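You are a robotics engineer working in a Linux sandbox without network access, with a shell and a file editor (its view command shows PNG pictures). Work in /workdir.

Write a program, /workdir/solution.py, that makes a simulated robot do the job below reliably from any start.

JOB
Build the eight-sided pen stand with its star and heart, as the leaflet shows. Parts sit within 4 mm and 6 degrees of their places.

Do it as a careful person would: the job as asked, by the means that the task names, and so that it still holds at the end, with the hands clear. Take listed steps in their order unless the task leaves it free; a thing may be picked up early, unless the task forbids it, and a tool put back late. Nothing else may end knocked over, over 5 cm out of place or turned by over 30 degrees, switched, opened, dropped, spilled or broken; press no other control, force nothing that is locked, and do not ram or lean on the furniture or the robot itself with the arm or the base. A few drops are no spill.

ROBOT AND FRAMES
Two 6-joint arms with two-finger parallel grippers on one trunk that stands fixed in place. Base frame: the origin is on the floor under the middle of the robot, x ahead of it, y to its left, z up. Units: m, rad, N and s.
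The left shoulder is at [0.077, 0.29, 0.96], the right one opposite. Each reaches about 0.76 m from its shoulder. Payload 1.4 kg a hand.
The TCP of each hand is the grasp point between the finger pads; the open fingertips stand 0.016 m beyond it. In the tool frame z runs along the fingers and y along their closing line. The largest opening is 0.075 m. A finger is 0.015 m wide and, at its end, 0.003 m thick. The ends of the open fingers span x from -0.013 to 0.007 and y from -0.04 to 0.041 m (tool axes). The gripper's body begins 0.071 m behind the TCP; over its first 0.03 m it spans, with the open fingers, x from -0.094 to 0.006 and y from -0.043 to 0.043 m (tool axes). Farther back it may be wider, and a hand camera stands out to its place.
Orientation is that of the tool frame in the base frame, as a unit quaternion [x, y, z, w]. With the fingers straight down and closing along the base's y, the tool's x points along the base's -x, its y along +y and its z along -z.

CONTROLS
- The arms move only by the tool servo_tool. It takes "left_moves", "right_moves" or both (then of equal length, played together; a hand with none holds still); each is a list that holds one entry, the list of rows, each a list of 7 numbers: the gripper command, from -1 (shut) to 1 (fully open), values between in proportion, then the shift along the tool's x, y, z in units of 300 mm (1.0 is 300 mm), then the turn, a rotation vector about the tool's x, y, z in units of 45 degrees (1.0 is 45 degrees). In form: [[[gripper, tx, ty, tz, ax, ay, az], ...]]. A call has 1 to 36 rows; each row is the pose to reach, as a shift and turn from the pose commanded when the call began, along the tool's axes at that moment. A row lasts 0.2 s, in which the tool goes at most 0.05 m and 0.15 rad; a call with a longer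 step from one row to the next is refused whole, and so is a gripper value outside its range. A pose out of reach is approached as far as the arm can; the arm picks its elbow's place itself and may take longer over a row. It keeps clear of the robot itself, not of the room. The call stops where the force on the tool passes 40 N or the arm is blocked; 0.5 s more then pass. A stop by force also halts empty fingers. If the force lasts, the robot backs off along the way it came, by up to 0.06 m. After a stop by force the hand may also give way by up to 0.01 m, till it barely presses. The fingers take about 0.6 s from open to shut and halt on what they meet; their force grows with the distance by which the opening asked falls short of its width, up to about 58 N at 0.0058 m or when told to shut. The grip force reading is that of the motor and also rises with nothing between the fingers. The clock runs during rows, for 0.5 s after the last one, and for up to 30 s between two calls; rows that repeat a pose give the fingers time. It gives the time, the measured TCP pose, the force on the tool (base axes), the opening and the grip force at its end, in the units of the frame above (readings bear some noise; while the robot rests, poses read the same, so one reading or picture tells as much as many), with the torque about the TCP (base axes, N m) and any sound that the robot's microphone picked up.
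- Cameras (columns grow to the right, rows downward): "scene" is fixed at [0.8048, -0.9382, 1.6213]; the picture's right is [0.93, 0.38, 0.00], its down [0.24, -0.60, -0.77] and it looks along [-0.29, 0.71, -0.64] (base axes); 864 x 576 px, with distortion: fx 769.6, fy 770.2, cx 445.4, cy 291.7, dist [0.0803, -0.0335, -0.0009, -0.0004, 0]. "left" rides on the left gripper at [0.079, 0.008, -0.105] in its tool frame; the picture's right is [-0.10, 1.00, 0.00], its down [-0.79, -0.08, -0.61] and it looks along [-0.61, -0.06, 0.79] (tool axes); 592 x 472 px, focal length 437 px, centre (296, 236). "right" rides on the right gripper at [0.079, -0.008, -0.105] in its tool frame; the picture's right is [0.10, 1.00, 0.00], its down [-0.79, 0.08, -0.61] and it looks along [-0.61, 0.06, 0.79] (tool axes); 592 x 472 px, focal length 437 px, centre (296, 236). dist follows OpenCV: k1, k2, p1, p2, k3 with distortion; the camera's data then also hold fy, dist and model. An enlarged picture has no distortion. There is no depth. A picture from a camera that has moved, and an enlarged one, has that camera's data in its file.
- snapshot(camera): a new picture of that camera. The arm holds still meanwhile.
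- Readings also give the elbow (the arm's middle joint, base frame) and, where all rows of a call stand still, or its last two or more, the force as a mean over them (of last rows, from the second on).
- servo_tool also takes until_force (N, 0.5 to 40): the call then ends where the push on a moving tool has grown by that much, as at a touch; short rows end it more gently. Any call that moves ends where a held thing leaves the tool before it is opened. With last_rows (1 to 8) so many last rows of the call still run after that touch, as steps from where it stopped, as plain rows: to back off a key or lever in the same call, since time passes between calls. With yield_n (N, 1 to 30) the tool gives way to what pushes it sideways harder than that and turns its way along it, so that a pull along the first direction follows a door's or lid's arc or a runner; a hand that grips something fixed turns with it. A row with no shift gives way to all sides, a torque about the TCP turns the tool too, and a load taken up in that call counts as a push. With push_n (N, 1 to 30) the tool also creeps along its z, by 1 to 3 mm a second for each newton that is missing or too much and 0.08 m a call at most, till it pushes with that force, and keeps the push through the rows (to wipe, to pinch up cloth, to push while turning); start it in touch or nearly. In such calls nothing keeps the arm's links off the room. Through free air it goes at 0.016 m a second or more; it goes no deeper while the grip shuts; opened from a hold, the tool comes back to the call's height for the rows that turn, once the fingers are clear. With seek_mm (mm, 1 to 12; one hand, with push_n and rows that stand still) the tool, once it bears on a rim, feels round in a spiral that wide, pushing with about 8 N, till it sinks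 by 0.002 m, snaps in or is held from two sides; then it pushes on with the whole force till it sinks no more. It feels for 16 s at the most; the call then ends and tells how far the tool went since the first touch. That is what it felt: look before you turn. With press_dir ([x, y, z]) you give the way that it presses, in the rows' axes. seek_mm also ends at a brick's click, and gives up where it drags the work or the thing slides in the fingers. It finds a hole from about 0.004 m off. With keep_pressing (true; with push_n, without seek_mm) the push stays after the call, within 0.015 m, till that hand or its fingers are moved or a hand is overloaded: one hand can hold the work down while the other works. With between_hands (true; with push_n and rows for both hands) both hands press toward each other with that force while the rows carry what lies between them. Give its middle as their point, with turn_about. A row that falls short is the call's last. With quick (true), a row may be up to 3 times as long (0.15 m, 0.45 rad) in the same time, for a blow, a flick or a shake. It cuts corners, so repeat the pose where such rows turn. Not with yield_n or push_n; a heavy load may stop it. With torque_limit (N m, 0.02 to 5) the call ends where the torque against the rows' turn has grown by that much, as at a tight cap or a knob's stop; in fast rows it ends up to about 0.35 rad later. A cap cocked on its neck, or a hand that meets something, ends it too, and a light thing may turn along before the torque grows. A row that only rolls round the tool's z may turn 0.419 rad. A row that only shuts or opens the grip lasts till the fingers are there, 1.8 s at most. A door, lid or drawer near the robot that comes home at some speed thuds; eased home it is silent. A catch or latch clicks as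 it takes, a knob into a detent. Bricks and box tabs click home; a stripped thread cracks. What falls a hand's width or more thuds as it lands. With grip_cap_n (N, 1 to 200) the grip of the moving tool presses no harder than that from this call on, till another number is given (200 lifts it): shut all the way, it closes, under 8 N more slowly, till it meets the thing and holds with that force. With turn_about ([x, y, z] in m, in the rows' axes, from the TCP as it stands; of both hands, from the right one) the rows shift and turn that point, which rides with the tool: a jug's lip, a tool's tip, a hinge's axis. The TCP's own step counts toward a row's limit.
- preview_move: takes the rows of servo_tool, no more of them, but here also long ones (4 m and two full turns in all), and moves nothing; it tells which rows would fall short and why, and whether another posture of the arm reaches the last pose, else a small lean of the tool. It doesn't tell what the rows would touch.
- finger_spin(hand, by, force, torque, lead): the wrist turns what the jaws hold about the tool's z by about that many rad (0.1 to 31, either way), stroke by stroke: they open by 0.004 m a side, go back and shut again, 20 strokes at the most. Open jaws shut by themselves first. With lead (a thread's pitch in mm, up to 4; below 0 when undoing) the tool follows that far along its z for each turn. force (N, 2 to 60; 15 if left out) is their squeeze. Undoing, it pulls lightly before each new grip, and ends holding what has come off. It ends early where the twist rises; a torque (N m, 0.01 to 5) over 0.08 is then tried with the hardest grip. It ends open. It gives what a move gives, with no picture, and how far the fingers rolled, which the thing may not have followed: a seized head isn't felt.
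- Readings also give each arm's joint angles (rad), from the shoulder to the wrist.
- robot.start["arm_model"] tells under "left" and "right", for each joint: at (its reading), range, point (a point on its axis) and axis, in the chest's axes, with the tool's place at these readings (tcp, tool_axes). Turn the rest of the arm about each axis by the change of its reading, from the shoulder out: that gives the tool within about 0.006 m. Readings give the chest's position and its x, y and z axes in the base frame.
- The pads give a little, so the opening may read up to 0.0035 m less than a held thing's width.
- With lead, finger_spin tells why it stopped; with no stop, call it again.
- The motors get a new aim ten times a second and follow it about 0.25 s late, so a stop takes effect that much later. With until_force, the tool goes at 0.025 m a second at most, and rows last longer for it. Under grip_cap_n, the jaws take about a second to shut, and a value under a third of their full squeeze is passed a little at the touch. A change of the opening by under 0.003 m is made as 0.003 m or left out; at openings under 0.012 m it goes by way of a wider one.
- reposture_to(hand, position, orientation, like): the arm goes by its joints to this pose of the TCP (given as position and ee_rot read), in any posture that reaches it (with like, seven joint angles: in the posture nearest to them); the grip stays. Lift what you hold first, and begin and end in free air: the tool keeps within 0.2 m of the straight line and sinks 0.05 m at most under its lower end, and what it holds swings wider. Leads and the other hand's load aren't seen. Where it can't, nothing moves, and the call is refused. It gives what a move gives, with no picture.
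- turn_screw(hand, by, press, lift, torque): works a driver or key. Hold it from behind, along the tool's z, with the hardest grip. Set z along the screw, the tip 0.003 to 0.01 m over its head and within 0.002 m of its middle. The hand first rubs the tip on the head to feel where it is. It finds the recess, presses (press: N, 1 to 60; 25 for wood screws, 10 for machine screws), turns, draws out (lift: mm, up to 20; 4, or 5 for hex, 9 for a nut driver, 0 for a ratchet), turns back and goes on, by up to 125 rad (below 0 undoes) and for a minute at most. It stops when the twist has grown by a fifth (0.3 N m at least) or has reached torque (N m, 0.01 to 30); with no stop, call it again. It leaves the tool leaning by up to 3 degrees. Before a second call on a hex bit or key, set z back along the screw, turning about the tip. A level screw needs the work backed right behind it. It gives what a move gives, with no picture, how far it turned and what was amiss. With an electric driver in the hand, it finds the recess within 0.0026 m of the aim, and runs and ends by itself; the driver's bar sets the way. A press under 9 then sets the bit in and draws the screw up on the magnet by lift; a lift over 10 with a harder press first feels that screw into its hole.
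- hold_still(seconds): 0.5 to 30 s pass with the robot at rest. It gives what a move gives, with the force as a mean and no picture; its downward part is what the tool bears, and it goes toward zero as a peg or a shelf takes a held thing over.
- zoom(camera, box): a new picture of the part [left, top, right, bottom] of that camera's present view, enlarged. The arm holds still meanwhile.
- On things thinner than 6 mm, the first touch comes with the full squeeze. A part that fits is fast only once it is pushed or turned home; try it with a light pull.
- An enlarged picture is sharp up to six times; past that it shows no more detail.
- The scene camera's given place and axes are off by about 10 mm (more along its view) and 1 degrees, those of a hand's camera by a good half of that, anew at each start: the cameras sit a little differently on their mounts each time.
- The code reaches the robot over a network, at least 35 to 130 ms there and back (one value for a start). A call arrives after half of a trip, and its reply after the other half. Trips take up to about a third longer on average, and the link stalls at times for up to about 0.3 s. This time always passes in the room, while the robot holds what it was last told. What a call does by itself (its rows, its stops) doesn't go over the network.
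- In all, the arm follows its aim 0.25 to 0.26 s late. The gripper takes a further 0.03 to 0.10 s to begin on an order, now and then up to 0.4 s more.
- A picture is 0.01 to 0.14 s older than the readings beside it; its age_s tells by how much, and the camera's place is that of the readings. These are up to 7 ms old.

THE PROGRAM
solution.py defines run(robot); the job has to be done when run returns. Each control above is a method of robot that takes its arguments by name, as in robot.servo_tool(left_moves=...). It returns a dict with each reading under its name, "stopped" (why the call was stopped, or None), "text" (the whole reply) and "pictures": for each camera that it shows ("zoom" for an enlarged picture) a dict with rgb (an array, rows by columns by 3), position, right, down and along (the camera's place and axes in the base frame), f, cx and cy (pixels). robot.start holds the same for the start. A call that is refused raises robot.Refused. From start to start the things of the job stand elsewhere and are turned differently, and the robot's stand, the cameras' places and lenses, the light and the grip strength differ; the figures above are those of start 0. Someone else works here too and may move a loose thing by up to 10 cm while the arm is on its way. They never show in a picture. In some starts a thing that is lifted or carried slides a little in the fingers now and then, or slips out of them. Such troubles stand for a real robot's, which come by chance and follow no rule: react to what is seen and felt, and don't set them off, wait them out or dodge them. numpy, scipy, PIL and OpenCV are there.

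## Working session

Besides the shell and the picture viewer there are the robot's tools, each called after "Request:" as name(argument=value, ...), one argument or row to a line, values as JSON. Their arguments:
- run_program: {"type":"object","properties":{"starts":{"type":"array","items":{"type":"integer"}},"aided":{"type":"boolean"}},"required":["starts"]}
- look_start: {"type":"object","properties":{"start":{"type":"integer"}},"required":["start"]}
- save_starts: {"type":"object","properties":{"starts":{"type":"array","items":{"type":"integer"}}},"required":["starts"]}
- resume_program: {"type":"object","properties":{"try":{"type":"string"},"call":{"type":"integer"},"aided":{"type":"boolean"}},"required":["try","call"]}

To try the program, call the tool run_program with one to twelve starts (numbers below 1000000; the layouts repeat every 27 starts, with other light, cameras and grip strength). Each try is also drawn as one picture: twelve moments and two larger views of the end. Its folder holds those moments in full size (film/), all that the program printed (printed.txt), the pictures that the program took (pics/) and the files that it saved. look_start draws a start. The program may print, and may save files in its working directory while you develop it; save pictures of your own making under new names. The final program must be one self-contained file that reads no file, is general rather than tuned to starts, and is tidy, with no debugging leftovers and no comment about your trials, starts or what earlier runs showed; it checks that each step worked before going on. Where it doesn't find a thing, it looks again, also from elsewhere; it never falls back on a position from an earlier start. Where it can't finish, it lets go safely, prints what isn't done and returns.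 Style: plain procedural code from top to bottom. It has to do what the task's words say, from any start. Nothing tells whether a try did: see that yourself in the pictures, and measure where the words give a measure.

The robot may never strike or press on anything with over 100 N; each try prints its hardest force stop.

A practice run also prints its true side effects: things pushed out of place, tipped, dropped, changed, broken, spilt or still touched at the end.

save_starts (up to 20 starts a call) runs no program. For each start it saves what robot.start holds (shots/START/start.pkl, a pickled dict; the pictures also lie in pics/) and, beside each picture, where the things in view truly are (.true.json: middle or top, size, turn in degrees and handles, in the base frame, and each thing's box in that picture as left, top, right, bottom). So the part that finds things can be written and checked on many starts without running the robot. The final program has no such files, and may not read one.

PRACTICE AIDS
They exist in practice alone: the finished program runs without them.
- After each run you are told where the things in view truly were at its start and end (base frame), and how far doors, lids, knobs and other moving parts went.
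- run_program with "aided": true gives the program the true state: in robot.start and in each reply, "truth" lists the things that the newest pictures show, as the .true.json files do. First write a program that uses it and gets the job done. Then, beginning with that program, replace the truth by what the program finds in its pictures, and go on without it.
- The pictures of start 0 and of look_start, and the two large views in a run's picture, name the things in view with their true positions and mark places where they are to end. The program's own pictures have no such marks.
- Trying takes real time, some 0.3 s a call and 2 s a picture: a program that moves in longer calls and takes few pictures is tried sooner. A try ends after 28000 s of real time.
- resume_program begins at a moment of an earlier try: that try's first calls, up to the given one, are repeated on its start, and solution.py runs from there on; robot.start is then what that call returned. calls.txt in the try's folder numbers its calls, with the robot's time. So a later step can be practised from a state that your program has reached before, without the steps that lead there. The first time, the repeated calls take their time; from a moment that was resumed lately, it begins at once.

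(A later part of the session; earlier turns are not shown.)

```bash
cd /workdir && for d in runs/0[3-6]*; do [ -f $d/log.txt ] && grep -h "confirm star" $d/log.txt | sed "s|^|$(basename $d) |"; done | tail -90
```

```text
043_start148 #500   confirm star [94.5 94.7 79.8] (-0.1 0.3 -1.1 | -0.5 0.2 -0.2) err [-0.5  0.4 -1.5]
043_start148 #504   confirm star [94.3 92.6 93. ] (-0.2 0.2 -0.2 | 0.3 0.3 -0.2) err [-0.5 -0.6 -0.6]
043_start149 #507   confirm star [95.4 90.  91.1] (0.5 0.4 -0.4 | 0.3 -0.3 0.2) err [-0.   1.  -0.8]
043_start149 #511   confirm star [96.5 89.5 95.8] (0.3 -0.3 0.2 | 0.4 -0.1 -0.5) err [ 0.   0.1 -0.2]
043_start150 #465   confirm star [95.7 95.4 92.6] (-0.3 -0.1 -0.6 | -0.1 0.3 0.0) err [ 0.5  0.6 -2. ]
043_start150 #469   confirm star [96.2 94.4 97.3] (-0.3 0.1 -0.2 | 0.3 0.3 -0.3) err [-0.4  0.5 -0.6]
043_start151 #456   confirm star [94.5 95.9 87. ] (0.0 -0.1 -0.5 | -0.4 -3.7 0.1) err [-0.8  0.3 -2.1]
043_start151 #470   confirm star [95.  95.9 87.6] (0.2 0.5 -0.7 | -2.4 0.0 -0.0) err [ 0.2 -0.  -1.1]
043_start151 #479   confirm star [95.2 93.6 92.6] (-0.1 0.0 -0.4 | -2.6 0.2 -0.0) err [ 0.1 -0.3 -0.9]
043_start152 #517   confirm star [98.  96.1 83.7] (0.5 -0.2 -0.7 | 2.6 0.0 -0.0) err [ 0.1 -0.3 -1.2]
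043_start152 #525   confirm star [98.  95.9 85. ] (0.5 -0.1 -0.6 | 2.5 0.1 -0.0) err [ 0.2 -0.3 -1.1]
043_start152 #534   confirm star [97.8 95.9 93.5] (0.3 -0.5 -0.3 | 2.6 0.1 -0.2) err [-0.  -0.8 -0.8]
043_start153 #518   confirm star [95.4 97.1 91.7] (0.3 -0.2 -0.7 | -0.7 -0.5 -0.1) err [-0.8  0.2 -2.1]
043_start153 #522   confirm star [95.4 96.1 96.6] (-0.3 -0.5 -0.1 | -0.1 -0.0 -0.1) err [-0.8 -0.7 -0.5]
043_start154 #484   confirm star [94.9 93.2 93. ] (0.1 -0.1 -0.4 | 0.2 -4.0 0.0) err [-0.   0.5 -1.9]
043_start154 #504   confirm star [95.4 92.  91.8] (0.3 -0.4 -1.4 | -1.1 0.0 -0.3) err [ 0.7  0.5 -2.8]
043_start154 #508   confirm star [95.8 93.2 91.5] (-0.3 0.3 -0.2 | 0.2 0.1 -0.3) err [ 0.1 -0.4 -0.6]
043_start162 #528   confirm star [97.1 96.8 89.8] (0.1 0.2 -0.9 | 0.5 -1.4 -0.0) err [-0.  -0.1 -2.3]
043_start162 #532   confirm star [96.4 97.  97.6] (0.2 0.3 -0.4 | 0.8 -1.5 -0.2) err [-0.1 -0.5 -1.9]
043_start163 #515   confirm star [94.1 94.8 85. ] (0.1 -0.2 -0.4 | 1.3 0.2 -0.2) err [-0.7 -0.7 -1.8]
043_start163 #519   confirm star [94.1 96.2 95.3] (-0.4 0.1 -0.3 | 1.1 0.5 -0.2) err [-0.9 -0.2 -1.7]
043_start164 #488   confirm star [92.7 96.2 89.4] (0.4 0.3 -0.6 | -2.7 0.1 0.1) err [ 0.7  0.2 -1. ]
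043_start164 #496   confirm star [92.6 97.1 85. ] (0.0 -0.4 -0.4 | 2.2 0.3 -0.1) err [ 0.  -0.3 -0.9]
043_start164 #505   confirm star [92.7 96.9 93.8] (0.1 -0.6 -0.1 | 2.4 0.3 -0.1) err [ 0.  -0.7 -0.6]
043_start165 #489   confirm star [96.3 92.5 86.5] (-0.6 -0.0 -1.0 | 1.1 0.5 -0.2) err [-0.3  0.3 -1.4]
043_start165 #493   confirm star [96.8 92.6 93.6] (0.4 -0.3 0.0 | 1.5 -0.3 -0.4) err [-0.2 -0.4 -0.4]
048_start22 #545   confirm star [95.9 93.3 90.8] (-0.3 -0.5 0.4 | -0.2 3.7 0.1) err [-0.1 -0.7 -1.2]
048_start22 #556   confirm star [96.8 94.4 92.4] (-0.1 0.3 -0.4 | 0.5 -3.8 0.2) err [-0.4  0.6 -2. ]
048_start22 #574   confirm star [97.3 92.3 97.7] (0.0 0.0 -0.3 | -2.6 0.1 -0.4) err [-0.4  0.9 -0.7]
048_start23 #464   confirm star [95.8 94.2 92.5] (0.3 -0.3 -0.3 | 1.3 -0.2 -0.3) err [ 0.5  0.6 -0.7]
048_start23 #468   confirm star [95.8 92.3 91.7] (0.3 -0.5 -0.0 | 1.3 -0.2 -0.3) err [ 0.5  0.4 -0.5]
049_start103 #541   confirm star [95.8 91.2 87.8] (0.3 0.0 -0.5 | -0.0 -4.0 0.0) err [-0.2  0.8 -2.1]
049_start103 #553   confirm star [95.8 92.2 91.5] (0.1 -0.4 -0.6 | 2.4 -0.4 -0.3) err [ 0.5  0.2 -1. ]
049_start103 #562   confirm star [96.3 93.8 97.9] (0.1 -0.3 -0.2 | 2.7 -0.2 -0.6) err [ 0.6  0.  -0.7]
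049_start47 #567   confirm star [96.2 95.8 89.2] (-0.2 0.3 -0.3 | -2.6 1.7 -0.1) err [-0.2 -0.5 -1.8]
049_start47 #582   confirm star [96.2 95.6 90.2] (0.3 -0.2 -1.2 | -0.8 0.0 0.1) err [-0.  -0.6 -2.6]
049_start47 #586   confirm star [96.4 95.5 94.5] (0.3 -0.3 0.3 | -0.1 -0.3 -0.2) err [-0.4 -1.5 -0.1]
049_start48 #546   confirm star [86.2 92.3 89.8] (0.2 0.6 -0.5 | -2.5 0.2 0.0) err [-0.5  0.4 -1. ]
049_start48 #554   confirm star [85.8 93.  88.3] (0.3 0.5 -0.6 | -2.4 0.1 -0.0) err [-0.4  0.3 -1. ]
049_start48 #563   confirm star [86.7 93.5 94.1] (0.7 -0.7 0.3 | -2.7 -0.2 -0.3) err [-0.4 -0.6 -0.2]
049_start49 #539   confirm star [94.9 90.1 79.4] (0.6 0.1 -0.4 | 0.0 -4.2 -0.0) err [ 0.4  0.6 -2. ]
049_start49 #554   confirm star [95.4 92.1 83.9] (-0.3 -2.3 -0.4 | -1.1 0.1 0.0) err [-0.4 -0.2 -0.8]
049_start49 #558   confirm star [95.6 89.3 93. ] (0.4 -0.8 0.2 | 0.1 -0.3 -0.7) err [-0.2 -0.  -0.2]
049_start50 #494   confirm star [95.4 92.1 91.4] (-0.3 0.1 -0.7 | 2.4 -2.5 0.1) err [-0.   0.4 -2.2]
049_start50 #506   confirm star [93.7 94.6 91.3] (-0.6 0.2 0.3 | 0.6 -0.2 0.1) err [-0.2 -0.  -0.1]
049_start50 #510   confirm star [94.4 95.6 94.1] (-0.1 -0.3 -0.3 | 0.1 -0.2 -0.6) err [ 0.4  0.1 -0.7]
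049_start51 #476   confirm star [93.4 94.8 90.8] (-0.1 0.4 -0.2 | 0.4 -3.9 -0.1) err [-0.4 -0.3 -1.8]
049_start51 #491   confirm star [94.2 94.5 89.4] (-0.1 -0.0 -0.4 | 0.2 0.1 0.1) err [ 0.  -0.6 -0.8]
049_start51 #495   confirm star [94.4 95.4 95.3] (-0.1 0.0 -0.4 | 0.1 0.1 -0.2) err [ 0.1 -0.5 -0.8]
049_start52 #585   confirm star [87.7 92.6 94.4] (0.5 -0.5 -0.5 | 2.4 0.1 -0.2) err [-0.2 -0.3 -0.9]
049_start52 #593   confirm star [88.8 91.4 94.3] (0.5 -0.5 -0.4 | 2.4 0.0 -0.2) err [-0.2 -0.3 -0.8]
049_start52 #602   confirm star [89.2 92.8 97.3] (0.5 -0.4 -0.1 | 2.6 0.0 -0.2) err [ 0.7 -0.7 -0.6]
049_start53 #503   confirm star [93.4 91.9 91.4] (0.1 -0.6 -0.4 | 2.5 -0.1 -0.3) err [-0.5 -1.  -0.9]
049_start53 #514   confirm star [92.7 93.9 93.2] (0.1 -0.1 -0.4 | -0.3 -4.1 0.1) err [ 0.3  0.2 -2. ]
049_start53 #530   confirm star [92.6 93.9 96.2] (-0.1 -0.2 -0.3 | -2.8 0.1 -0.2) err [-1.2 -0.4 -0.7]
049_start76 #598   confirm star [92.8 89.9 89.9] (0.2 -0.5 -0.4 | -0.5 -2.5 -0.3) err [-0.5  0.3 -1.9]
049_start76 #616   confirm star [93.1 91.8 87.8] (-0.4 -0.5 -0.1 | -0.3 3.9 -0.1) err [-0.7 -0.4 -1.6]
049_start76 #629   confirm star [94.5 93.  92. ] (0.2 -0.6 -0.0 | -0.2 1.4 -0.4) err [ 0.  -0.2 -1.4]
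049_start77 #461   confirm star [95.1 92.2 90.3] (0.1 0.3 -0.2 | -2.3 -3.1 -0.2) err [-0.6 -1.  -1.7]
049_start77 #476   confirm star [95.6 91.7 88.8] (0.7 -0.6 -0.3 | 1.9 -4.1 -0.3) err [-0.3 -0.9 -1.9]
049_start77 #492   confirm star [95.3 94.4 92.4] (0.1 -0.2 -0.1 | 0.0 0.4 -0.4) err [ 0.1 -0.6 -1.5]
058_start242 #553   confirm star [93.9 92.9 87.8] (-0.3 -0.0 0.4 | 0.6 0.1 -0.1) err [-1.2  0.  -1. ]
058_start242 #557   confirm star [95.5 92.3 95.3] (-0.3 -0.1 -0.1 | 0.1 0.5 -0.5) err [-0.7  0.5 -1.5]
058_start251 #453   confirm star [96.7 97.4 89. ] (-0.2 0.1 1.1 | 0.8 -0.2 0.3) err [-1.  -1.4 -0.3]
058_start251 #457   confirm star [96.4 94.5 94.6] (0.4 -0.7 -0.2 | -0.1 0.2 -0.5) err [-0.  -1.  -1.6]
059_start140 #533   confirm star [95.6 94.8 83.7] (-0.1 0.1 -0.9 | -0.4 0.3 0.1) err [-0.4  0.2 -1.3]
059_start140 #537   confirm star [96.1 91.7 94.4] (-0.0 -0.4 -0.2 | -0.1 0.2 -0.3) err [-0.4 -0.8 -0.6]
059_start146 #603   confirm star [94.4 95.8 91.5] (-0.1 -0.1 1.3 | 1.3 -0.6 0.1) err [-1.6 -1.1 -0.1]
059_start146 #614   confirm star [94.1 95.7 89. ] (0.1 0.2 -0.9 | 0.3 0.3 0.0) err [-0.1  1.5 -1.3]
059_start146 #618   confirm star [94.1 95.6 96.6] (0.2 -0.4 -0.2 | 0.7 0.1 -0.3) err [-0.2  0.4 -0.6]
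059_start149 #525   confirm star [92.9 90.  93.7] (0.5 -0.9 -0.2 | -0.2 -0.2 -0.5) err [-1.1 -0.6 -0.6]
059_start149 #529   confirm star [94.2 88.3 96.4] (0.4 -0.9 -0.0 | -0.2 -0.0 -0.3) err [-1.1 -0.6 -0.4]
059_start153 #672   confirm star [94.8 97.  94.4] (-0.4 0.3 -0.3 | -1.3 0.1 0.0) err [ 0.   0.4 -0.7]
059_start153 #676   confirm star [95.  95.3 96.2] (-0.5 0.3 -0.4 | -1.2 0.2 -0.4) err [ 0.   0.3 -0.8]
059_start242 #539   confirm star [92.9 92.7 88.9] (0.2 0.2 -0.4 | -0.3 -4.0 0.0) err [ 0.3  0.4 -2. ]
059_start242 #554   confirm star [94.6 94.6 83. ] (-0.1 0.1 -0.8 | 1.1 0.2 0.1) err [ 0.3  0.4 -1.2]
059_start242 #558   confirm star [96.  95.9 95.3] (-0.1 0.1 -0.4 | -2.8 0.1 -0.3) err [-0.6 -0.2 -0.9]
059_start269 #562   confirm star [94.3 93.4 92.2] (0.5 0.2 -0.6 | -0.6 -4.1 0.1) err [ 0.5  0.7 -2.1]
059_start269 #577   confirm star [94.8 94.7 87.1] (-0.2 0.1 -0.6 | -0.0 0.1 0.0) err [-0.2 -0.3 -2. ]
059_start269 #581   confirm star [95.2 93.7 96.9] (0.1 0.4 -0.8 | -0.3 0.3 -0.3) err [ 0.3  0.3 -2.2]
059_start275 #529   confirm star [97.7 96.1 87.8] (0.2 -0.1 -0.5 | -0.6 -4.0 -0.1) err [-1.2  0.7 -2. ]
059_start275 #550   confirm star [97.5 95.8 88.8] (0.0 0.1 -0.6 | -0.5 0.3 0.2) err [-0.3  0.2 -2. ]
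059_start275 #554   confirm star [98.2 96.4 94.5] (0.3 -0.3 -0.0 | -0.1 0.2 -0.3) err [-0.1 -0.6 -1.4]
059_start296 #524   confirm star [94.2 92.5 86.2] (0.2 -0.6 -0.4 | 2.4 0.2 -0.3) err [ 0.4  0.2 -0.9]
059_start296 #532   confirm star [94.2 91.7 84.8] (0.2 0.2 -0.6 | -2.8 0.2 0.0) err [ 0.3  1.2 -1.1]
059_start296 #541   confirm star [95.1 90.5 94.3] (0.0 -0.5 -0.3 | -0.4 0.4 -0.3) err [ 0.   0.7 -1.7]
060_start242 #598   confirm star [98.1 93.8 96.9] (-0.7 0.5 0.2 | -2.2 4.0 -0.7) err [-0.5  0.4 -1.4]
060_start242 #683   confirm star [97.2 93.8 88.8] (-0.1 -0.3 0.5 | 3.1 2.4 -0.0) err [ 0.2 -0.9 -1.1]
060_start242 #695   confirm star [97.5 94.7 83.3] (-0.4 -0.1 -0.1 | -0.1 0.8 -0.2) err [ 0.3 -0.3 -0.5]
060_start242 #699   confirm star [97.  95.5 93.7] (-0.2 0.2 -0.5 | -0.0 0.1 -0.3) err [-0.2 -0.2 -0.9]
```

```bash
cd /workdir && tail -40 runs/062_start304/calls.txt | cut -c1-150; ls runs/062_start304/pics | tail -30
```

```text
487 800.2 s servo_tool
488 803.1 s servo_tool
489 803.1 s zoom
490 803.4 s zoom
491 803.6 s zoom
492 803.8 s zoom
493 805.3 s servo_tool
494 812.0 s servo_tool
495 817.1 s servo_tool
496 817.1 s zoom
497 819.2 s servo_tool
498 821.0 s servo_tool
499 823.2 s servo_tool
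500 830.6 s servo_tool
501 832.0 s servo_tool
502 832.0 s zoom
503 832.3 s zoom
504 834.8 s servo_tool
505 836.3 s servo_tool
506 836.4 s zoom
507 836.6 s zoom
508 838.5 s servo_tool
509 840.3 s servo_tool
510 841.6 s servo_tool
511 844.2 s servo_tool
512 847.4 s servo_tool
513 847.5 s zoom
514 847.7 s zoom
515 849.4 s servo_tool
516 849.4 s zoom
517 849.6 s zoom
518 851.1 s servo_tool
519 853.7 s servo_tool
520 853.8 s zoom
521 854.0 s zoom
522 861.3 s servo_tool
523 863.1 s servo_tool
524 863.1 s zoom
525 863.4 s zoom
526 863.6 s zoom
541_zoom.json
541_zoom.png
545_zoom.json
545_zoom.png
551_zoom.json
551_zoom.png
552_zoom.json
552_zoom.png
555_zoom.json
555_zoom.png
556_zoom.json
556_zoom.png
563_zoom.json
563_zoom.png
564_zoom.json
564_zoom.png
566_zoom.json
566_zoom.png
567_zoom.json
567_zoom.png
570_zoom.json
570_zoom.png
571_zoom.json
571_zoom.png
574_zoom.json
574_zoom.png
575_zoom.json
575_zoom.png
576_zoom.json
576_zoom.png
```

Request:
run_program(
  starts=[312,313,314,315,316,317,318,319,320,321,322,323],
)

```text
start 312: the program ran to its end; ended at 946 s after 560 calls; force stops 0; side effects: none; picture: runs/063_start312/film.png
truly, at the start (base frame, m): pen stand base middle [0.694, -0.094, 0.76], turned -36.0 degrees; card liner middle [0.67, -0.232, 0.776], turned -125.0 degrees; eight-sided rim middle [0.549, -0.133, 0.749], turned -31.0 degrees; card star middle [0.506, 0.165, 0.814], turned -41.0 degrees; card heart middle [0.55, 0.124, 0.784], turned -41.0 degrees; plain stave middle [0.386, 0.019, 0.803], turned -41.0 degrees; green stave middle [0.416, 0.054, 0.803], turned -41.0 degrees; plain stave middle [0.457, 0.019, 0.803], turned -41.0 degrees; green stave middle [0.427, -0.016, 0.803], turned -41.0 degrees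; plain stave middle [0.486, 0.054, 0.803], turned -41.0 degrees; green stave middle [0.445, 0.089, 0.803], turned -41.0 degrees; plain stave middle [0.475, 0.124, 0.803], turned -41.0 degrees; green stave middle [0.516, 0.089, 0.803], turned -41.0 degrees; stave holder middle [0.464, 0.069, 0.75], turned -41.0 degrees
truly, at the end (base frame, m): pen stand base middle [0.542, -0.064, 0.76], turned 12.0 degrees; card liner middle [0.568, -0.059, 0.806], turned -142.0 degrees; eight-sided rim middle [0.568, -0.059, 0.866], turned -33.0 degrees; card star middle [0.486, -0.049, 0.822], turned 12.0 degrees; card heart middle [0.497, -0.099, 0.792], turned 12.0 degrees; plain stave middle [0.574, -0.089, 0.811], turned -167.0 degrees; green stave middle [0.584, -0.033, 0.811], turned -32.0 degrees; plain stave middle [0.597, -0.052, 0.811], turned -77.0 degrees; green stave middle [0.594, -0.076, 0.811], turned -122.0 degrees; plain stave middle [0.537, -0.065, 0.811], turned -78.0 degrees; green stave middle [0.551, -0.085, 0.811], turned -33.0 degrees; plain stave middle [0.561, -0.029, 0.811], turned -168.0 degrees; green stave middle [0.542, -0.042, 0.811], turned -123.0 degrees; stave holder middle [0.463, 0.071, 0.75], turned -41.0 degrees
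The pen stand is built.

start 313: the program ran to its end; ended at 921 s after 549 calls; force stops 0; side effects: none; picture: runs/063_start313/film.png
truly, at the start (base frame, m): pen stand base middle [0.568, -0.029, 0.76], turned -41.0 degrees; card liner middle [0.512, -0.161, 0.776], turned 66.0 degrees; eight-sided rim middle [0.628, -0.238, 0.749], turned -119.0 degrees; card star middle [0.439, 0.107, 0.814], turned -44.0 degrees; card heart middle [0.481, 0.064, 0.784], turned -44.0 degrees; plain stave middle [0.31, -0.031, 0.803], turned -44.0 degrees; green stave middle [0.342, 0.002, 0.803], turned -44.0 degrees; plain stave middle [0.381, -0.035, 0.803], turned -44.0 degrees; green stave middle [0.349, -0.069, 0.803], turned -44.0 degrees; plain stave middle [0.413, -0.002, 0.803], turned -44.0 degrees; green stave middle [0.374, 0.035, 0.803], turned -44.0 degrees; plain stave middle [0.406, 0.068, 0.803], turned -44.0 degrees; green stave middle [0.445, 0.031, 0.803], turned -44.0 degrees; stave holder middle [0.392, 0.015, 0.75], turned -44.0 degrees
truly, at the end (base frame, m): pen stand base middle [0.487, -0.096, 0.76], turned 9.0 degrees; card liner middle [0.512, -0.092, 0.806], turned 34.0 degrees; eight-sided rim middle [0.513, -0.091, 0.866], turned -125.0 degrees; card star middle [0.432, -0.083, 0.822], turned 9.0 degrees; card heart middle [0.439, -0.127, 0.792], turned 8.0 degrees; plain stave middle [0.517, -0.122, 0.811], turned -170.0 degrees; green stave middle [0.531, -0.066, 0.811], turned -36.0 degrees; plain stave middle [0.543, -0.087, 0.811], turned -81.0 degrees; green stave middle [0.537, -0.11, 0.811], turned -125.0 degrees; plain stave middle [0.482, -0.097, 0.811], turned -81.0 degrees; green stave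 middle [0.495, -0.117, 0.811], turned -36.0 degrees; plain stave middle [0.508, -0.062, 0.811], turned -171.0 degrees; green stave middle [0.488, -0.074, 0.811], turned -126.0 degrees; stave holder middle [0.391, 0.015, 0.75], turned -44.0 degrees
The pen stand is built.

start 314: the program ran to its end; ended at 863 s after 524 calls; force stops 0; side effects: none; picture: runs/063_start314/film.png
truly, at the start (base frame, m): pen stand base middle [0.561, -0.011, 0.76], turned 67.0 degrees; card liner middle [0.443, -0.098, 0.776], turned -69.0 degrees; eight-sided rim middle [0.588, -0.196, 0.749], turned -14.0 degrees; card star middle [0.444, 0.18, 0.814], turned -38.0 degrees; card heart middle [0.49, 0.142, 0.784], turned -38.0 degrees; plain stave middle [0.33, 0.029, 0.803], turned -38.0 degrees; green stave middle [0.358, 0.066, 0.803], turned -38.0 degrees; plain stave middle [0.401, 0.033, 0.803], turned -38.0 degrees; green stave middle [0.373, -0.004, 0.803], turned -38.0 degrees; plain stave middle [0.429, 0.069, 0.803], turned -38.0 degrees; green stave middle [0.387, 0.102, 0.803], turned -38.0 degrees; plain stave middle [0.415, 0.138, 0.803], turned -38.0 degrees; green stave middle [0.458, 0.105, 0.803], turned -38.0 degrees; stave holder middle [0.406, 0.083, 0.75], turned -38.0 degrees
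truly, at the end (base frame, m): pen stand base middle [0.503, -0.022, 0.76], turned 16.0 degrees; card liner middle [0.527, -0.015, 0.806], turned -108.0 degrees; eight-sided rim middle [0.528, -0.016, 0.866], turned -31.0 degrees; card star middle [0.447, -0.016, 0.822], turned 16.0 degrees; card heart middle [0.46, -0.059, 0.792], turned 15.0 degrees; plain stave middle [0.536, -0.045, 0.811], turned -164.0 degrees; green stave middle [0.543, 0.012, 0.811], turned -29.0 degrees; plain stave middle [0.557, -0.007, 0.811], turned -74.0 degrees; green stave middle [0.554, -0.03, 0.811], turned -119.0 degrees; plain stave middle [0.497, -0.023, 0.811], turned -74.0 degrees; green stave middle [0.513, -0.042, 0.811], turned -30.0 degrees; plain stave middle [0.52, 0.014, 0.811], turned -164.0 degrees; green stave middle [0.501, 0.0, 0.811], turned -119.0 degrees; stave holder middle [0.404, 0.085, 0.75], turned -38.0 degrees
The pen stand is built.

start 315: the program ran to its end; ended at 915 s after 577 calls; force stops 0; side effects: none; picture: runs/063_start315/film.png
truly, at the start (base frame, m): pen stand base middle [0.607, -0.02, 0.76], turned 51.0 degrees; card liner middle [0.752, -0.18, 0.776], turned 110.0 degrees; eight-sided rim middle [0.618, -0.264, 0.749], turned 154.0 degrees; card star middle [0.49, 0.146, 0.814], turned -36.0 degrees; card heart middle [0.537, 0.11, 0.784], turned -36.0 degrees; plain stave middle [0.382, -0.009, 0.803], turned -36.0 degrees; green stave middle [0.409, 0.028, 0.803], turned -36.0 degrees; plain stave middle [0.453, -0.003, 0.803], turned -36.0 degrees; green stave middle [0.426, -0.04, 0.803], turned -36.0 degrees; plain stave middle [0.48, 0.035, 0.803], turned -36.0 degrees; green stave middle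 [0.436, 0.066, 0.803], turned -36.0 degrees; plain stave middle [0.463, 0.103, 0.803], turned -36.0 degrees; green stave middle [0.506, 0.072, 0.803], turned -36.0 degrees; stave holder middle [0.456, 0.048, 0.75], turned -36.0 degrees
truly, at the end (base frame, m): pen stand base middle [0.549, -0.079, 0.76], turned 9.0 degrees; card liner middle [0.575, -0.076, 0.806], turned 87.0 degrees; eight-sided rim middle [0.574, -0.075, 0.866], turned 143.0 degrees; card star middle [0.494, -0.06, 0.822], turned 9.0 degrees; card heart middle [0.502, -0.11, 0.792], turned 8.0 degrees; plain stave middle [0.58, -0.106, 0.811], turned -171.0 degrees; green stave middle [0.593, -0.051, 0.811], turned -36.0 degrees; plain stave middle [0.605, -0.07, 0.811], turned -81.0 degrees; green stave middle [0.599, -0.093, 0.811], turned -126.0 degrees; plain stave middle [0.544, -0.08, 0.811], turned -82.0 degrees; green stave middle [0.556, -0.1, 0.811], turned -37.0 degrees; plain stave middle [0.57, -0.044, 0.811], turned -172.0 degrees; green stave middle [0.55, -0.057, 0.811], turned -127.0 degrees; stave holder middle [0.454, 0.05, 0.75], turned -36.0 degrees
Trouble: the rim is not where it was
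The pen stand is built.

start 316: the program ran to its end; ended at 871 s after 527 calls; force stops 0; side effects: none; picture: runs/063_start316/film.png
truly, at the start (base frame, m): pen stand base middle [0.492, -0.098, 0.76], turned 46.0 degrees; card liner middle [0.673, -0.318, 0.776], turned -142.0 degrees; eight-sided rim middle [0.555, -0.214, 0.749], turned 75.0 degrees; card star middle [0.448, 0.136, 0.814], turned -42.0 degrees; card heart middle [0.491, 0.095, 0.784], turned -42.0 degrees; plain stave middle [0.324, -0.007, 0.803], turned -42.0 degrees; green stave middle [0.354, 0.028, 0.803], turned -42.0 degrees; plain stave middle [0.395, -0.008, 0.803], turned -42.0 degrees; green stave middle [0.364, -0.043, 0.803], turned -42.0 degrees; plain stave middle [0.425, 0.026, 0.803], turned -42.0 degrees; green stave middle [0.385, 0.062, 0.803], turned -42.0 degrees; plain stave middle [0.416, 0.096, 0.803], turned -42.0 degrees; green stave middle [0.456, 0.06, 0.803], turned -42.0 degrees; stave holder middle [0.403, 0.042, 0.75], turned -42.0 degrees; pen stand leaflet middle [0.739, 0.095, 0.873], turned -44.0 degrees
truly, at the end (base frame, m): pen stand base middle [0.485, -0.089, 0.76], turned 5.0 degrees; card liner middle [0.511, -0.087, 0.806], turned -154.0 degrees; eight-sided rim middle [0.511, -0.087, 0.866], turned 50.0 degrees; card star middle [0.432, -0.073, 0.822], turned 5.0 degrees; card heart middle [0.436, -0.117, 0.792], turned 5.0 degrees; plain stave middle [0.514, -0.118, 0.811], turned -174.0 degrees; green stave middle [0.531, -0.063, 0.811], turned -39.0 degrees; plain stave middle [0.542, -0.084, 0.811], turned -84.0 degrees; green stave middle [0.535, -0.107, 0.811], turned -129.0 degrees; plain stave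 middle [0.48, -0.09, 0.811], turned -84.0 degrees; green stave middle [0.491, -0.111, 0.811], turned -39.0 degrees; plain stave middle [0.508, -0.056, 0.811], turned -174.0 degrees; green stave middle [0.487, -0.067, 0.811], turned -129.0 degrees; stave holder middle [0.402, 0.043, 0.75], turned -42.0 degrees
Trouble: the liner is not where it was
The pen stand is built.

start 317: the program ran to its end; ended at 1217 s after 644 calls; force stops 0; side effects: none; picture: runs/063_start317/film.png
truly, at the start (base frame, m): pen stand base middle [0.641, -0.149, 0.76], turned 122.0 degrees; card liner middle [0.78, -0.065, 0.776], turned -35.0 degrees; eight-sided rim middle [0.537, 0.017, 0.749], turned -92.0 degrees; card star middle [0.464, 0.203, 0.814], turned -46.0 degrees; card heart middle [0.505, 0.159, 0.784], turned -46.0 degrees; plain stave middle [0.331, 0.07, 0.803], turned -46.0 degrees; green stave middle [0.364, 0.102, 0.803], turned -46.0 degrees; plain stave middle [0.402, 0.063, 0.803], turned -46.0 degrees; green stave middle [0.369, 0.031, 0.803], turned -46.0 degrees; plain stave middle [0.435, 0.095, 0.803], turned -46.0 degrees; green stave middle [0.397, 0.134, 0.803], turned -46.0 degrees; plain stave middle [0.43, 0.166, 0.803], turned -46.0 degrees; green stave middle [0.468, 0.127, 0.803], turned -46.0 degrees; stave holder middle [0.414, 0.113, 0.75], turned -46.0 degrees
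truly, at the end (base frame, m): pen stand base middle [0.485, -0.018, 0.76], turned 14.0 degrees; card liner middle [0.51, -0.012, 0.806], turned -155.0 degrees; eight-sided rim middle [0.511, -0.013, 0.866], turned -120.0 degrees; card star middle [0.429, -0.007, 0.822], turned 14.0 degrees; card heart middle [0.485, -0.103, 0.753], turned 17.0 degrees; plain stave middle [0.54, -0.005, 0.811], turned -76.0 degrees; green stave middle [0.526, 0.014, 0.811], turned -31.0 degrees; plain stave middle [0.518, -0.042, 0.811], turned -166.0 degrees; green stave middle [0.536, -0.028, 0.811], turned -121.0 degrees; plain stave middle [0.503, 0.017, 0.811], turned -166.0 degrees; green stave middle [0.494, -0.039, 0.811], turned -31.0 degrees; plain stave middle [0.481, -0.02, 0.811], turned -76.0 degrees; green stave middle [0.484, 0.003, 0.811], turned -121.0 degrees; stave holder middle [0.413, 0.114, 0.75], turned -46.0 degrees
Trouble: the liner is not where it was
Trouble: the holder is not to be seen
Trouble: the holder is not to be seen
Trouble: the holder is not to be seen
Trouble: the base is not where it was
Trouble: the base is not where it was
Trouble: the base is not where it was
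Trouble: the base is not where it was
Trouble: the base is not where it was
Trouble: the base is not where it was
Trouble: the base is not where it was
Not done: set the heart; make sure that the star still stands straight

start 318: the program ran to its end; ended at 1013 s after 610 calls; force stops 0; side effects: none; picture: runs/063_start318/film.png
truly, at the start (base frame, m): pen stand base middle [0.538, -0.135, 0.76], turned -36.0 degrees; card liner middle [0.746, -0.149, 0.776], turned -54.0 degrees; eight-sided rim middle [0.668, -0.051, 0.749], turned -113.0 degrees; card star middle [0.51, 0.18, 0.814], turned -57.0 degrees; card heart middle [0.541, 0.129, 0.784], turned -57.0 degrees; plain stave middle [0.353, 0.075, 0.803], turned -57.0 degrees; green stave middle [0.392, 0.1, 0.803], turned -57.0 degrees; plain stave middle [0.421, 0.055, 0.803], turned -57.0 degrees; green stave middle [0.383, 0.029, 0.803], turned -57.0 degrees; plain stave middle [0.46, 0.08, 0.803], turned -57.0 degrees; green stave middle [0.43, 0.125, 0.803], turned -57.0 degrees; plain stave middle [0.469, 0.15, 0.803], turned -57.0 degrees; green stave middle [0.498, 0.105, 0.803], turned -57.0 degrees; stave holder middle [0.443, 0.101, 0.75], turned -57.0 degrees
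truly, at the end (base frame, m): pen stand base middle [0.501, -0.022, 0.76], turned 14.0 degrees; card liner middle [0.526, -0.017, 0.806], turned -77.0 degrees; eight-sided rim middle [0.526, -0.016, 0.866], turned -121.0 degrees; card star middle [0.445, -0.014, 0.822], turned 14.0 degrees; card heart middle [0.456, -0.058, 0.792], turned 13.0 degrees; plain stave middle [0.533, -0.046, 0.811], turned -165.0 degrees; green stave middle [0.542, 0.01, 0.811], turned -32.0 degrees; plain stave middle [0.556, -0.008, 0.811], turned -76.0 degrees; green stave middle [0.553, -0.032, 0.811], turned -121.0 degrees; plain stave middle [0.496, -0.024, 0.811], turned -77.0 degrees; green stave middle [0.51, -0.043, 0.811], turned -30.0 degrees; plain stave middle [0.519, 0.014, 0.811], turned -167.0 degrees; green stave middle [0.5, -0.001, 0.811], turned -122.0 degrees; stave holder middle [0.442, 0.102, 0.75], turned -57.0 degrees
The pen stand is built.

start 319: the program ran to its end; ended at 1076 s after 682 calls; force stops 0; side effects: none; picture: runs/063_start319/film.png
truly, at the start (base frame, m): pen stand base middle [0.627, -0.002, 0.76], turned -148.0 degrees; card liner middle [0.7, -0.203, 0.776], turned 149.0 degrees; eight-sided rim middle [0.492, -0.115, 0.749], turned 84.0 degrees; card star middle [0.501, 0.127, 0.814], turned -43.0 degrees; card heart middle [0.544, 0.085, 0.784], turned -43.0 degrees; plain stave middle [0.374, -0.013, 0.803], turned -43.0 degrees; green stave middle [0.406, 0.021, 0.803], turned -43.0 degrees; plain stave middle [0.445, -0.016, 0.803], turned -43.0 degrees; green stave middle [0.414, -0.05, 0.803], turned -43.0 degrees; plain stave middle [0.477, 0.017, 0.803], turned -43.0 degrees; green stave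 middle [0.437, 0.054, 0.803], turned -43.0 degrees; plain stave middle [0.469, 0.088, 0.803], turned -43.0 degrees; green stave middle [0.508, 0.051, 0.803], turned -43.0 degrees; stave holder middle [0.455, 0.034, 0.75], turned -43.0 degrees
truly, at the end (base frame, m): pen stand base middle [0.545, -0.075, 0.76], turned 12.0 degrees; card liner middle [0.57, -0.07, 0.806], turned 43.0 degrees; eight-sided rim middle [0.57, -0.069, 0.866], turned 57.0 degrees; card star middle [0.489, -0.063, 0.822], turned 12.0 degrees; card heart middle [0.5, -0.109, 0.792], turned 12.0 degrees; plain stave middle [0.6, -0.062, 0.811], turned -77.0 degrees; green stave middle [0.587, -0.044, 0.811], turned -33.0 degrees; plain stave middle [0.577, -0.1, 0.811], turned -167.0 degrees; green stave middle [0.596, -0.086, 0.811], turned -123.0 degrees; plain stave middle [0.564, -0.039, 0.811], turned -168.0 degrees; green stave middle [0.554, -0.096, 0.811], turned -33.0 degrees; plain stave middle [0.54, -0.076, 0.811], turned -78.0 degrees; green stave middle [0.544, -0.052, 0.811], turned -123.0 degrees; stave holder middle [0.454, 0.035, 0.75], turned -43.0 degrees; pen stand leaflet middle [0.732, 0.182, 0.873], turned -45.0 degrees
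Trouble: the base is not where it was
Trouble: the star part sits crooked
The pen stand is built.

start 320: the program ran to its end; ended at 847 s after 504 calls; force stops 0; side effects: none; picture: runs/063_start320/film.png
truly, at the start (base frame, m): pen stand base middle [0.585, -0.047, 0.76], turned -54.0 degrees; card liner middle [0.721, -0.135, 0.776], turned -68.0 degrees; eight-sided rim middle [0.593, -0.244, 0.749], turned -57.0 degrees; card star middle [0.474, 0.157, 0.814], turned -46.0 degrees; card heart middle [0.515, 0.113, 0.784], turned -46.0 degrees; plain stave middle [0.341, 0.023, 0.803], turned -46.0 degrees; green stave middle [0.374, 0.055, 0.803], turned -46.0 degrees; plain stave middle [0.412, 0.017, 0.803], turned -46.0 degrees; green stave middle [0.379, -0.016, 0.803], turned -46.0 degrees; plain stave middle [0.445, 0.049, 0.803], turned -46.0 degrees; green stave middle [0.407, 0.087, 0.803], turned -46.0 degrees; plain stave middle [0.44, 0.12, 0.803], turned -46.0 degrees; green stave middle [0.478, 0.081, 0.803], turned -46.0 degrees; stave holder middle [0.424, 0.066, 0.75], turned -46.0 degrees; pen stand leaflet middle [0.712, 0.108, 0.873], turned -45.0 degrees
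truly, at the end (base frame, m): pen stand base middle [0.48, -0.072, 0.76], turned 8.0 degrees; card liner middle [0.506, -0.069, 0.806], turned -91.0 degrees; eight-sided rim middle [0.507, -0.069, 0.866], turned -37.0 degrees; card star middle [0.425, -0.052, 0.822], turned 8.0 degrees; card heart middle [0.432, -0.103, 0.792], turned 7.0 degrees; plain stave middle [0.51, -0.1, 0.811], turned -172.0 degrees; green stave middle [0.525, -0.045, 0.811], turned -37.0 degrees; plain stave middle [0.537, -0.065, 0.811], turned -82.0 degrees; green stave middle [0.531, -0.088, 0.811], turned -127.0 degrees; plain stave middle [0.475, -0.073, 0.811], turned -82.0 degrees; green stave middle [0.487, -0.094, 0.811], turned -36.0 degrees; plain stave middle [0.502, -0.039, 0.811], turned -172.0 degrees; green stave middle [0.482, -0.05, 0.811], turned -127.0 degrees; stave holder middle [0.421, 0.068, 0.75], turned -46.0 degrees; pen stand leaflet middle [0.712, 0.108, 0.873], turned -45.0 degrees
The pen stand is built.

start 321: the program ran to its end; ended at 840 s after 535 calls; force stops 0; side effects: none; picture: runs/063_start321/film.png
truly, at the start (base frame, m): pen stand base middle [0.546, -0.04, 0.76], turned 47.0 degrees; card liner middle [0.723, -0.162, 0.776], turned -112.0 degrees; eight-sided rim middle [0.566, -0.19, 0.749], turned -59.0 degrees; card star middle [0.481, 0.169, 0.814], turned -44.0 degrees; card heart middle [0.523, 0.126, 0.784], turned -44.0 degrees; plain stave middle [0.351, 0.032, 0.803], turned -44.0 degrees; green stave middle [0.383, 0.065, 0.803], turned -44.0 degrees; plain stave middle [0.422, 0.027, 0.803], turned -44.0 degrees; green stave middle [0.39, -0.006, 0.803], turned -44.0 degrees; plain stave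 middle [0.454, 0.06, 0.803], turned -44.0 degrees; green stave middle [0.415, 0.098, 0.803], turned -44.0 degrees; plain stave middle [0.448, 0.131, 0.803], turned -44.0 degrees; green stave middle [0.486, 0.093, 0.803], turned -44.0 degrees; stave holder middle [0.433, 0.077, 0.75], turned -44.0 degrees; pen stand leaflet middle [0.736, 0.138, 0.873], turned -45.0 degrees
truly, at the end (base frame, m): pen stand base middle [0.516, -0.045, 0.76], turned 11.0 degrees; card liner middle [0.542, -0.039, 0.806], turned -135.0 degrees; eight-sided rim middle [0.542, -0.039, 0.866], turned -80.0 degrees; card star middle [0.46, -0.032, 0.822], turned 10.0 degrees; card heart middle [0.47, -0.079, 0.792], turned 11.0 degrees; plain stave middle [0.548, -0.071, 0.811], turned -169.0 degrees; green stave middle [0.559, -0.013, 0.811], turned -34.0 degrees; plain stave middle [0.572, -0.034, 0.811], turned -79.0 degrees; green stave middle [0.567, -0.058, 0.811], turned -124.0 degrees; plain stave middle [0.512, -0.045, 0.811], turned -79.0 degrees; green stave middle [0.525, -0.065, 0.811], turned -34.0 degrees; plain stave middle [0.535, -0.009, 0.811], turned -169.0 degrees; green stave middle [0.516, -0.023, 0.811], turned -124.0 degrees; stave holder middle [0.431, 0.079, 0.75], turned -44.0 degrees
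The pen stand is built.

start 322: the program ran to its end; ended at 991 s after 557 calls; force stops 0; side effects: none; picture: runs/063_start322/film.png
truly, at the start (base frame, m): pen stand base middle [0.666, -0.037, 0.76], turned -48.0 degrees; card liner middle [0.501, -0.133, 0.776], turned -165.0 degrees; eight-sided rim middle [0.624, -0.206, 0.749], turned 3.0 degrees; card star middle [0.452, 0.189, 0.814], turned -31.0 degrees; card heart middle [0.502, 0.157, 0.784], turned -31.0 degrees; plain stave middle [0.358, 0.025, 0.803], turned -31.0 degrees; green stave middle [0.382, 0.065, 0.803], turned -31.0 degrees; plain stave middle [0.428, 0.037, 0.803], turned -31.0 degrees; green stave middle [0.405, -0.002, 0.803], turned -31.0 degrees; plain stave middle [0.452, 0.077, 0.803], turned -31.0 degrees; green stave middle [0.405, 0.104, 0.803], turned -31.0 degrees; plain stave middle [0.428, 0.144, 0.803], turned -31.0 degrees; green stave middle [0.475, 0.117, 0.803], turned -31.0 degrees; stave holder middle [0.427, 0.088, 0.75], turned -31.0 degrees; pen stand leaflet middle [0.717, 0.194, 0.873], turned -45.0 degrees
truly, at the end (base frame, m): pen stand base middle [0.523, -0.026, 0.76], turned 18.0 degrees; card liner middle [0.547, -0.018, 0.806], turned 165.0 degrees; eight-sided rim middle [0.549, -0.019, 0.866], turned 19.0 degrees; card star middle [0.466, -0.02, 0.822], turned 18.0 degrees; card heart middle [0.481, -0.066, 0.792], turned 17.0 degrees; plain stave middle [0.557, -0.047, 0.811], turned -161.0 degrees; green stave middle [0.561, 0.008, 0.811], turned -26.0 degrees; plain stave middle [0.576, -0.009, 0.811], turned -71.0 degrees; green stave middle [0.574, -0.032, 0.811], turned -116.0 degrees; plain stave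 middle [0.518, -0.028, 0.811], turned -72.0 degrees; green stave middle [0.534, -0.047, 0.811], turned -27.0 degrees; plain stave middle [0.538, 0.011, 0.811], turned -161.0 degrees; green stave middle [0.52, -0.004, 0.811], turned -117.0 degrees; stave holder middle [0.424, 0.091, 0.75], turned -31.0 degrees; pen stand leaflet middle [0.717, 0.194, 0.873], turned -45.0 degrees
The pen stand is built.

start 323: the program ran to its end; ended at 899 s after 579 calls; force stops 0; side effects: none; picture: runs/063_start323/film.png
truly, at the start (base frame, m): pen stand base middle [0.617, -0.052, 0.76], turned -48.0 degrees; card liner middle [0.62, -0.341, 0.776], turned 90.0 degrees; eight-sided rim middle [0.493, -0.133, 0.749], turned -75.0 degrees; card star middle [0.489, 0.114, 0.814], turned -40.0 degrees; card heart middle [0.534, 0.073, 0.784], turned -40.0 degrees; plain stave middle [0.37, -0.033, 0.803], turned -40.0 degrees; green stave middle [0.399, 0.003, 0.803], turned -40.0 degrees; plain stave middle [0.441, -0.032, 0.803], turned -40.0 degrees; green stave middle [0.411, -0.067, 0.803], turned -40.0 degrees; plain stave middle [0.47, 0.003, 0.803], turned -40.0 degrees; green stave middle [0.429, 0.038, 0.803], turned -40.0 degrees; plain stave middle [0.459, 0.073, 0.803], turned -40.0 degrees; green stave middle [0.5, 0.038, 0.803], turned -40.0 degrees; stave holder middle [0.448, 0.018, 0.75], turned -40.0 degrees; pen stand leaflet middle [0.733, 0.106, 0.873], turned -44.0 degrees
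truly, at the end (base frame, m): pen stand base middle [0.528, -0.113, 0.76], turned 8.0 degrees; card liner middle [0.554, -0.11, 0.806], turned 79.0 degrees; eight-sided rim middle [0.554, -0.11, 0.866], turned -126.0 degrees; card star middle [0.474, -0.1, 0.822], turned 8.0 degrees; card heart middle [0.481, -0.145, 0.792], turned 8.0 degrees; plain stave middle [0.558, -0.141, 0.811], turned -171.0 degrees; green stave middle [0.572, -0.085, 0.811], turned -36.0 degrees; plain stave middle [0.584, -0.105, 0.811], turned -82.0 degrees; green stave middle [0.579, -0.129, 0.811], turned -127.0 degrees; plain stave middle [0.523, -0.114, 0.811], turned -82.0 degrees; green stave middle [0.535, -0.135, 0.811], turned -37.0 degrees; plain stave middle [0.549, -0.079, 0.811], turned -172.0 degrees; green stave middle [0.529, -0.091, 0.811], turned -127.0 degrees; stave holder middle [0.446, 0.019, 0.75], turned -40.0 degrees
The pen stand is built.
```

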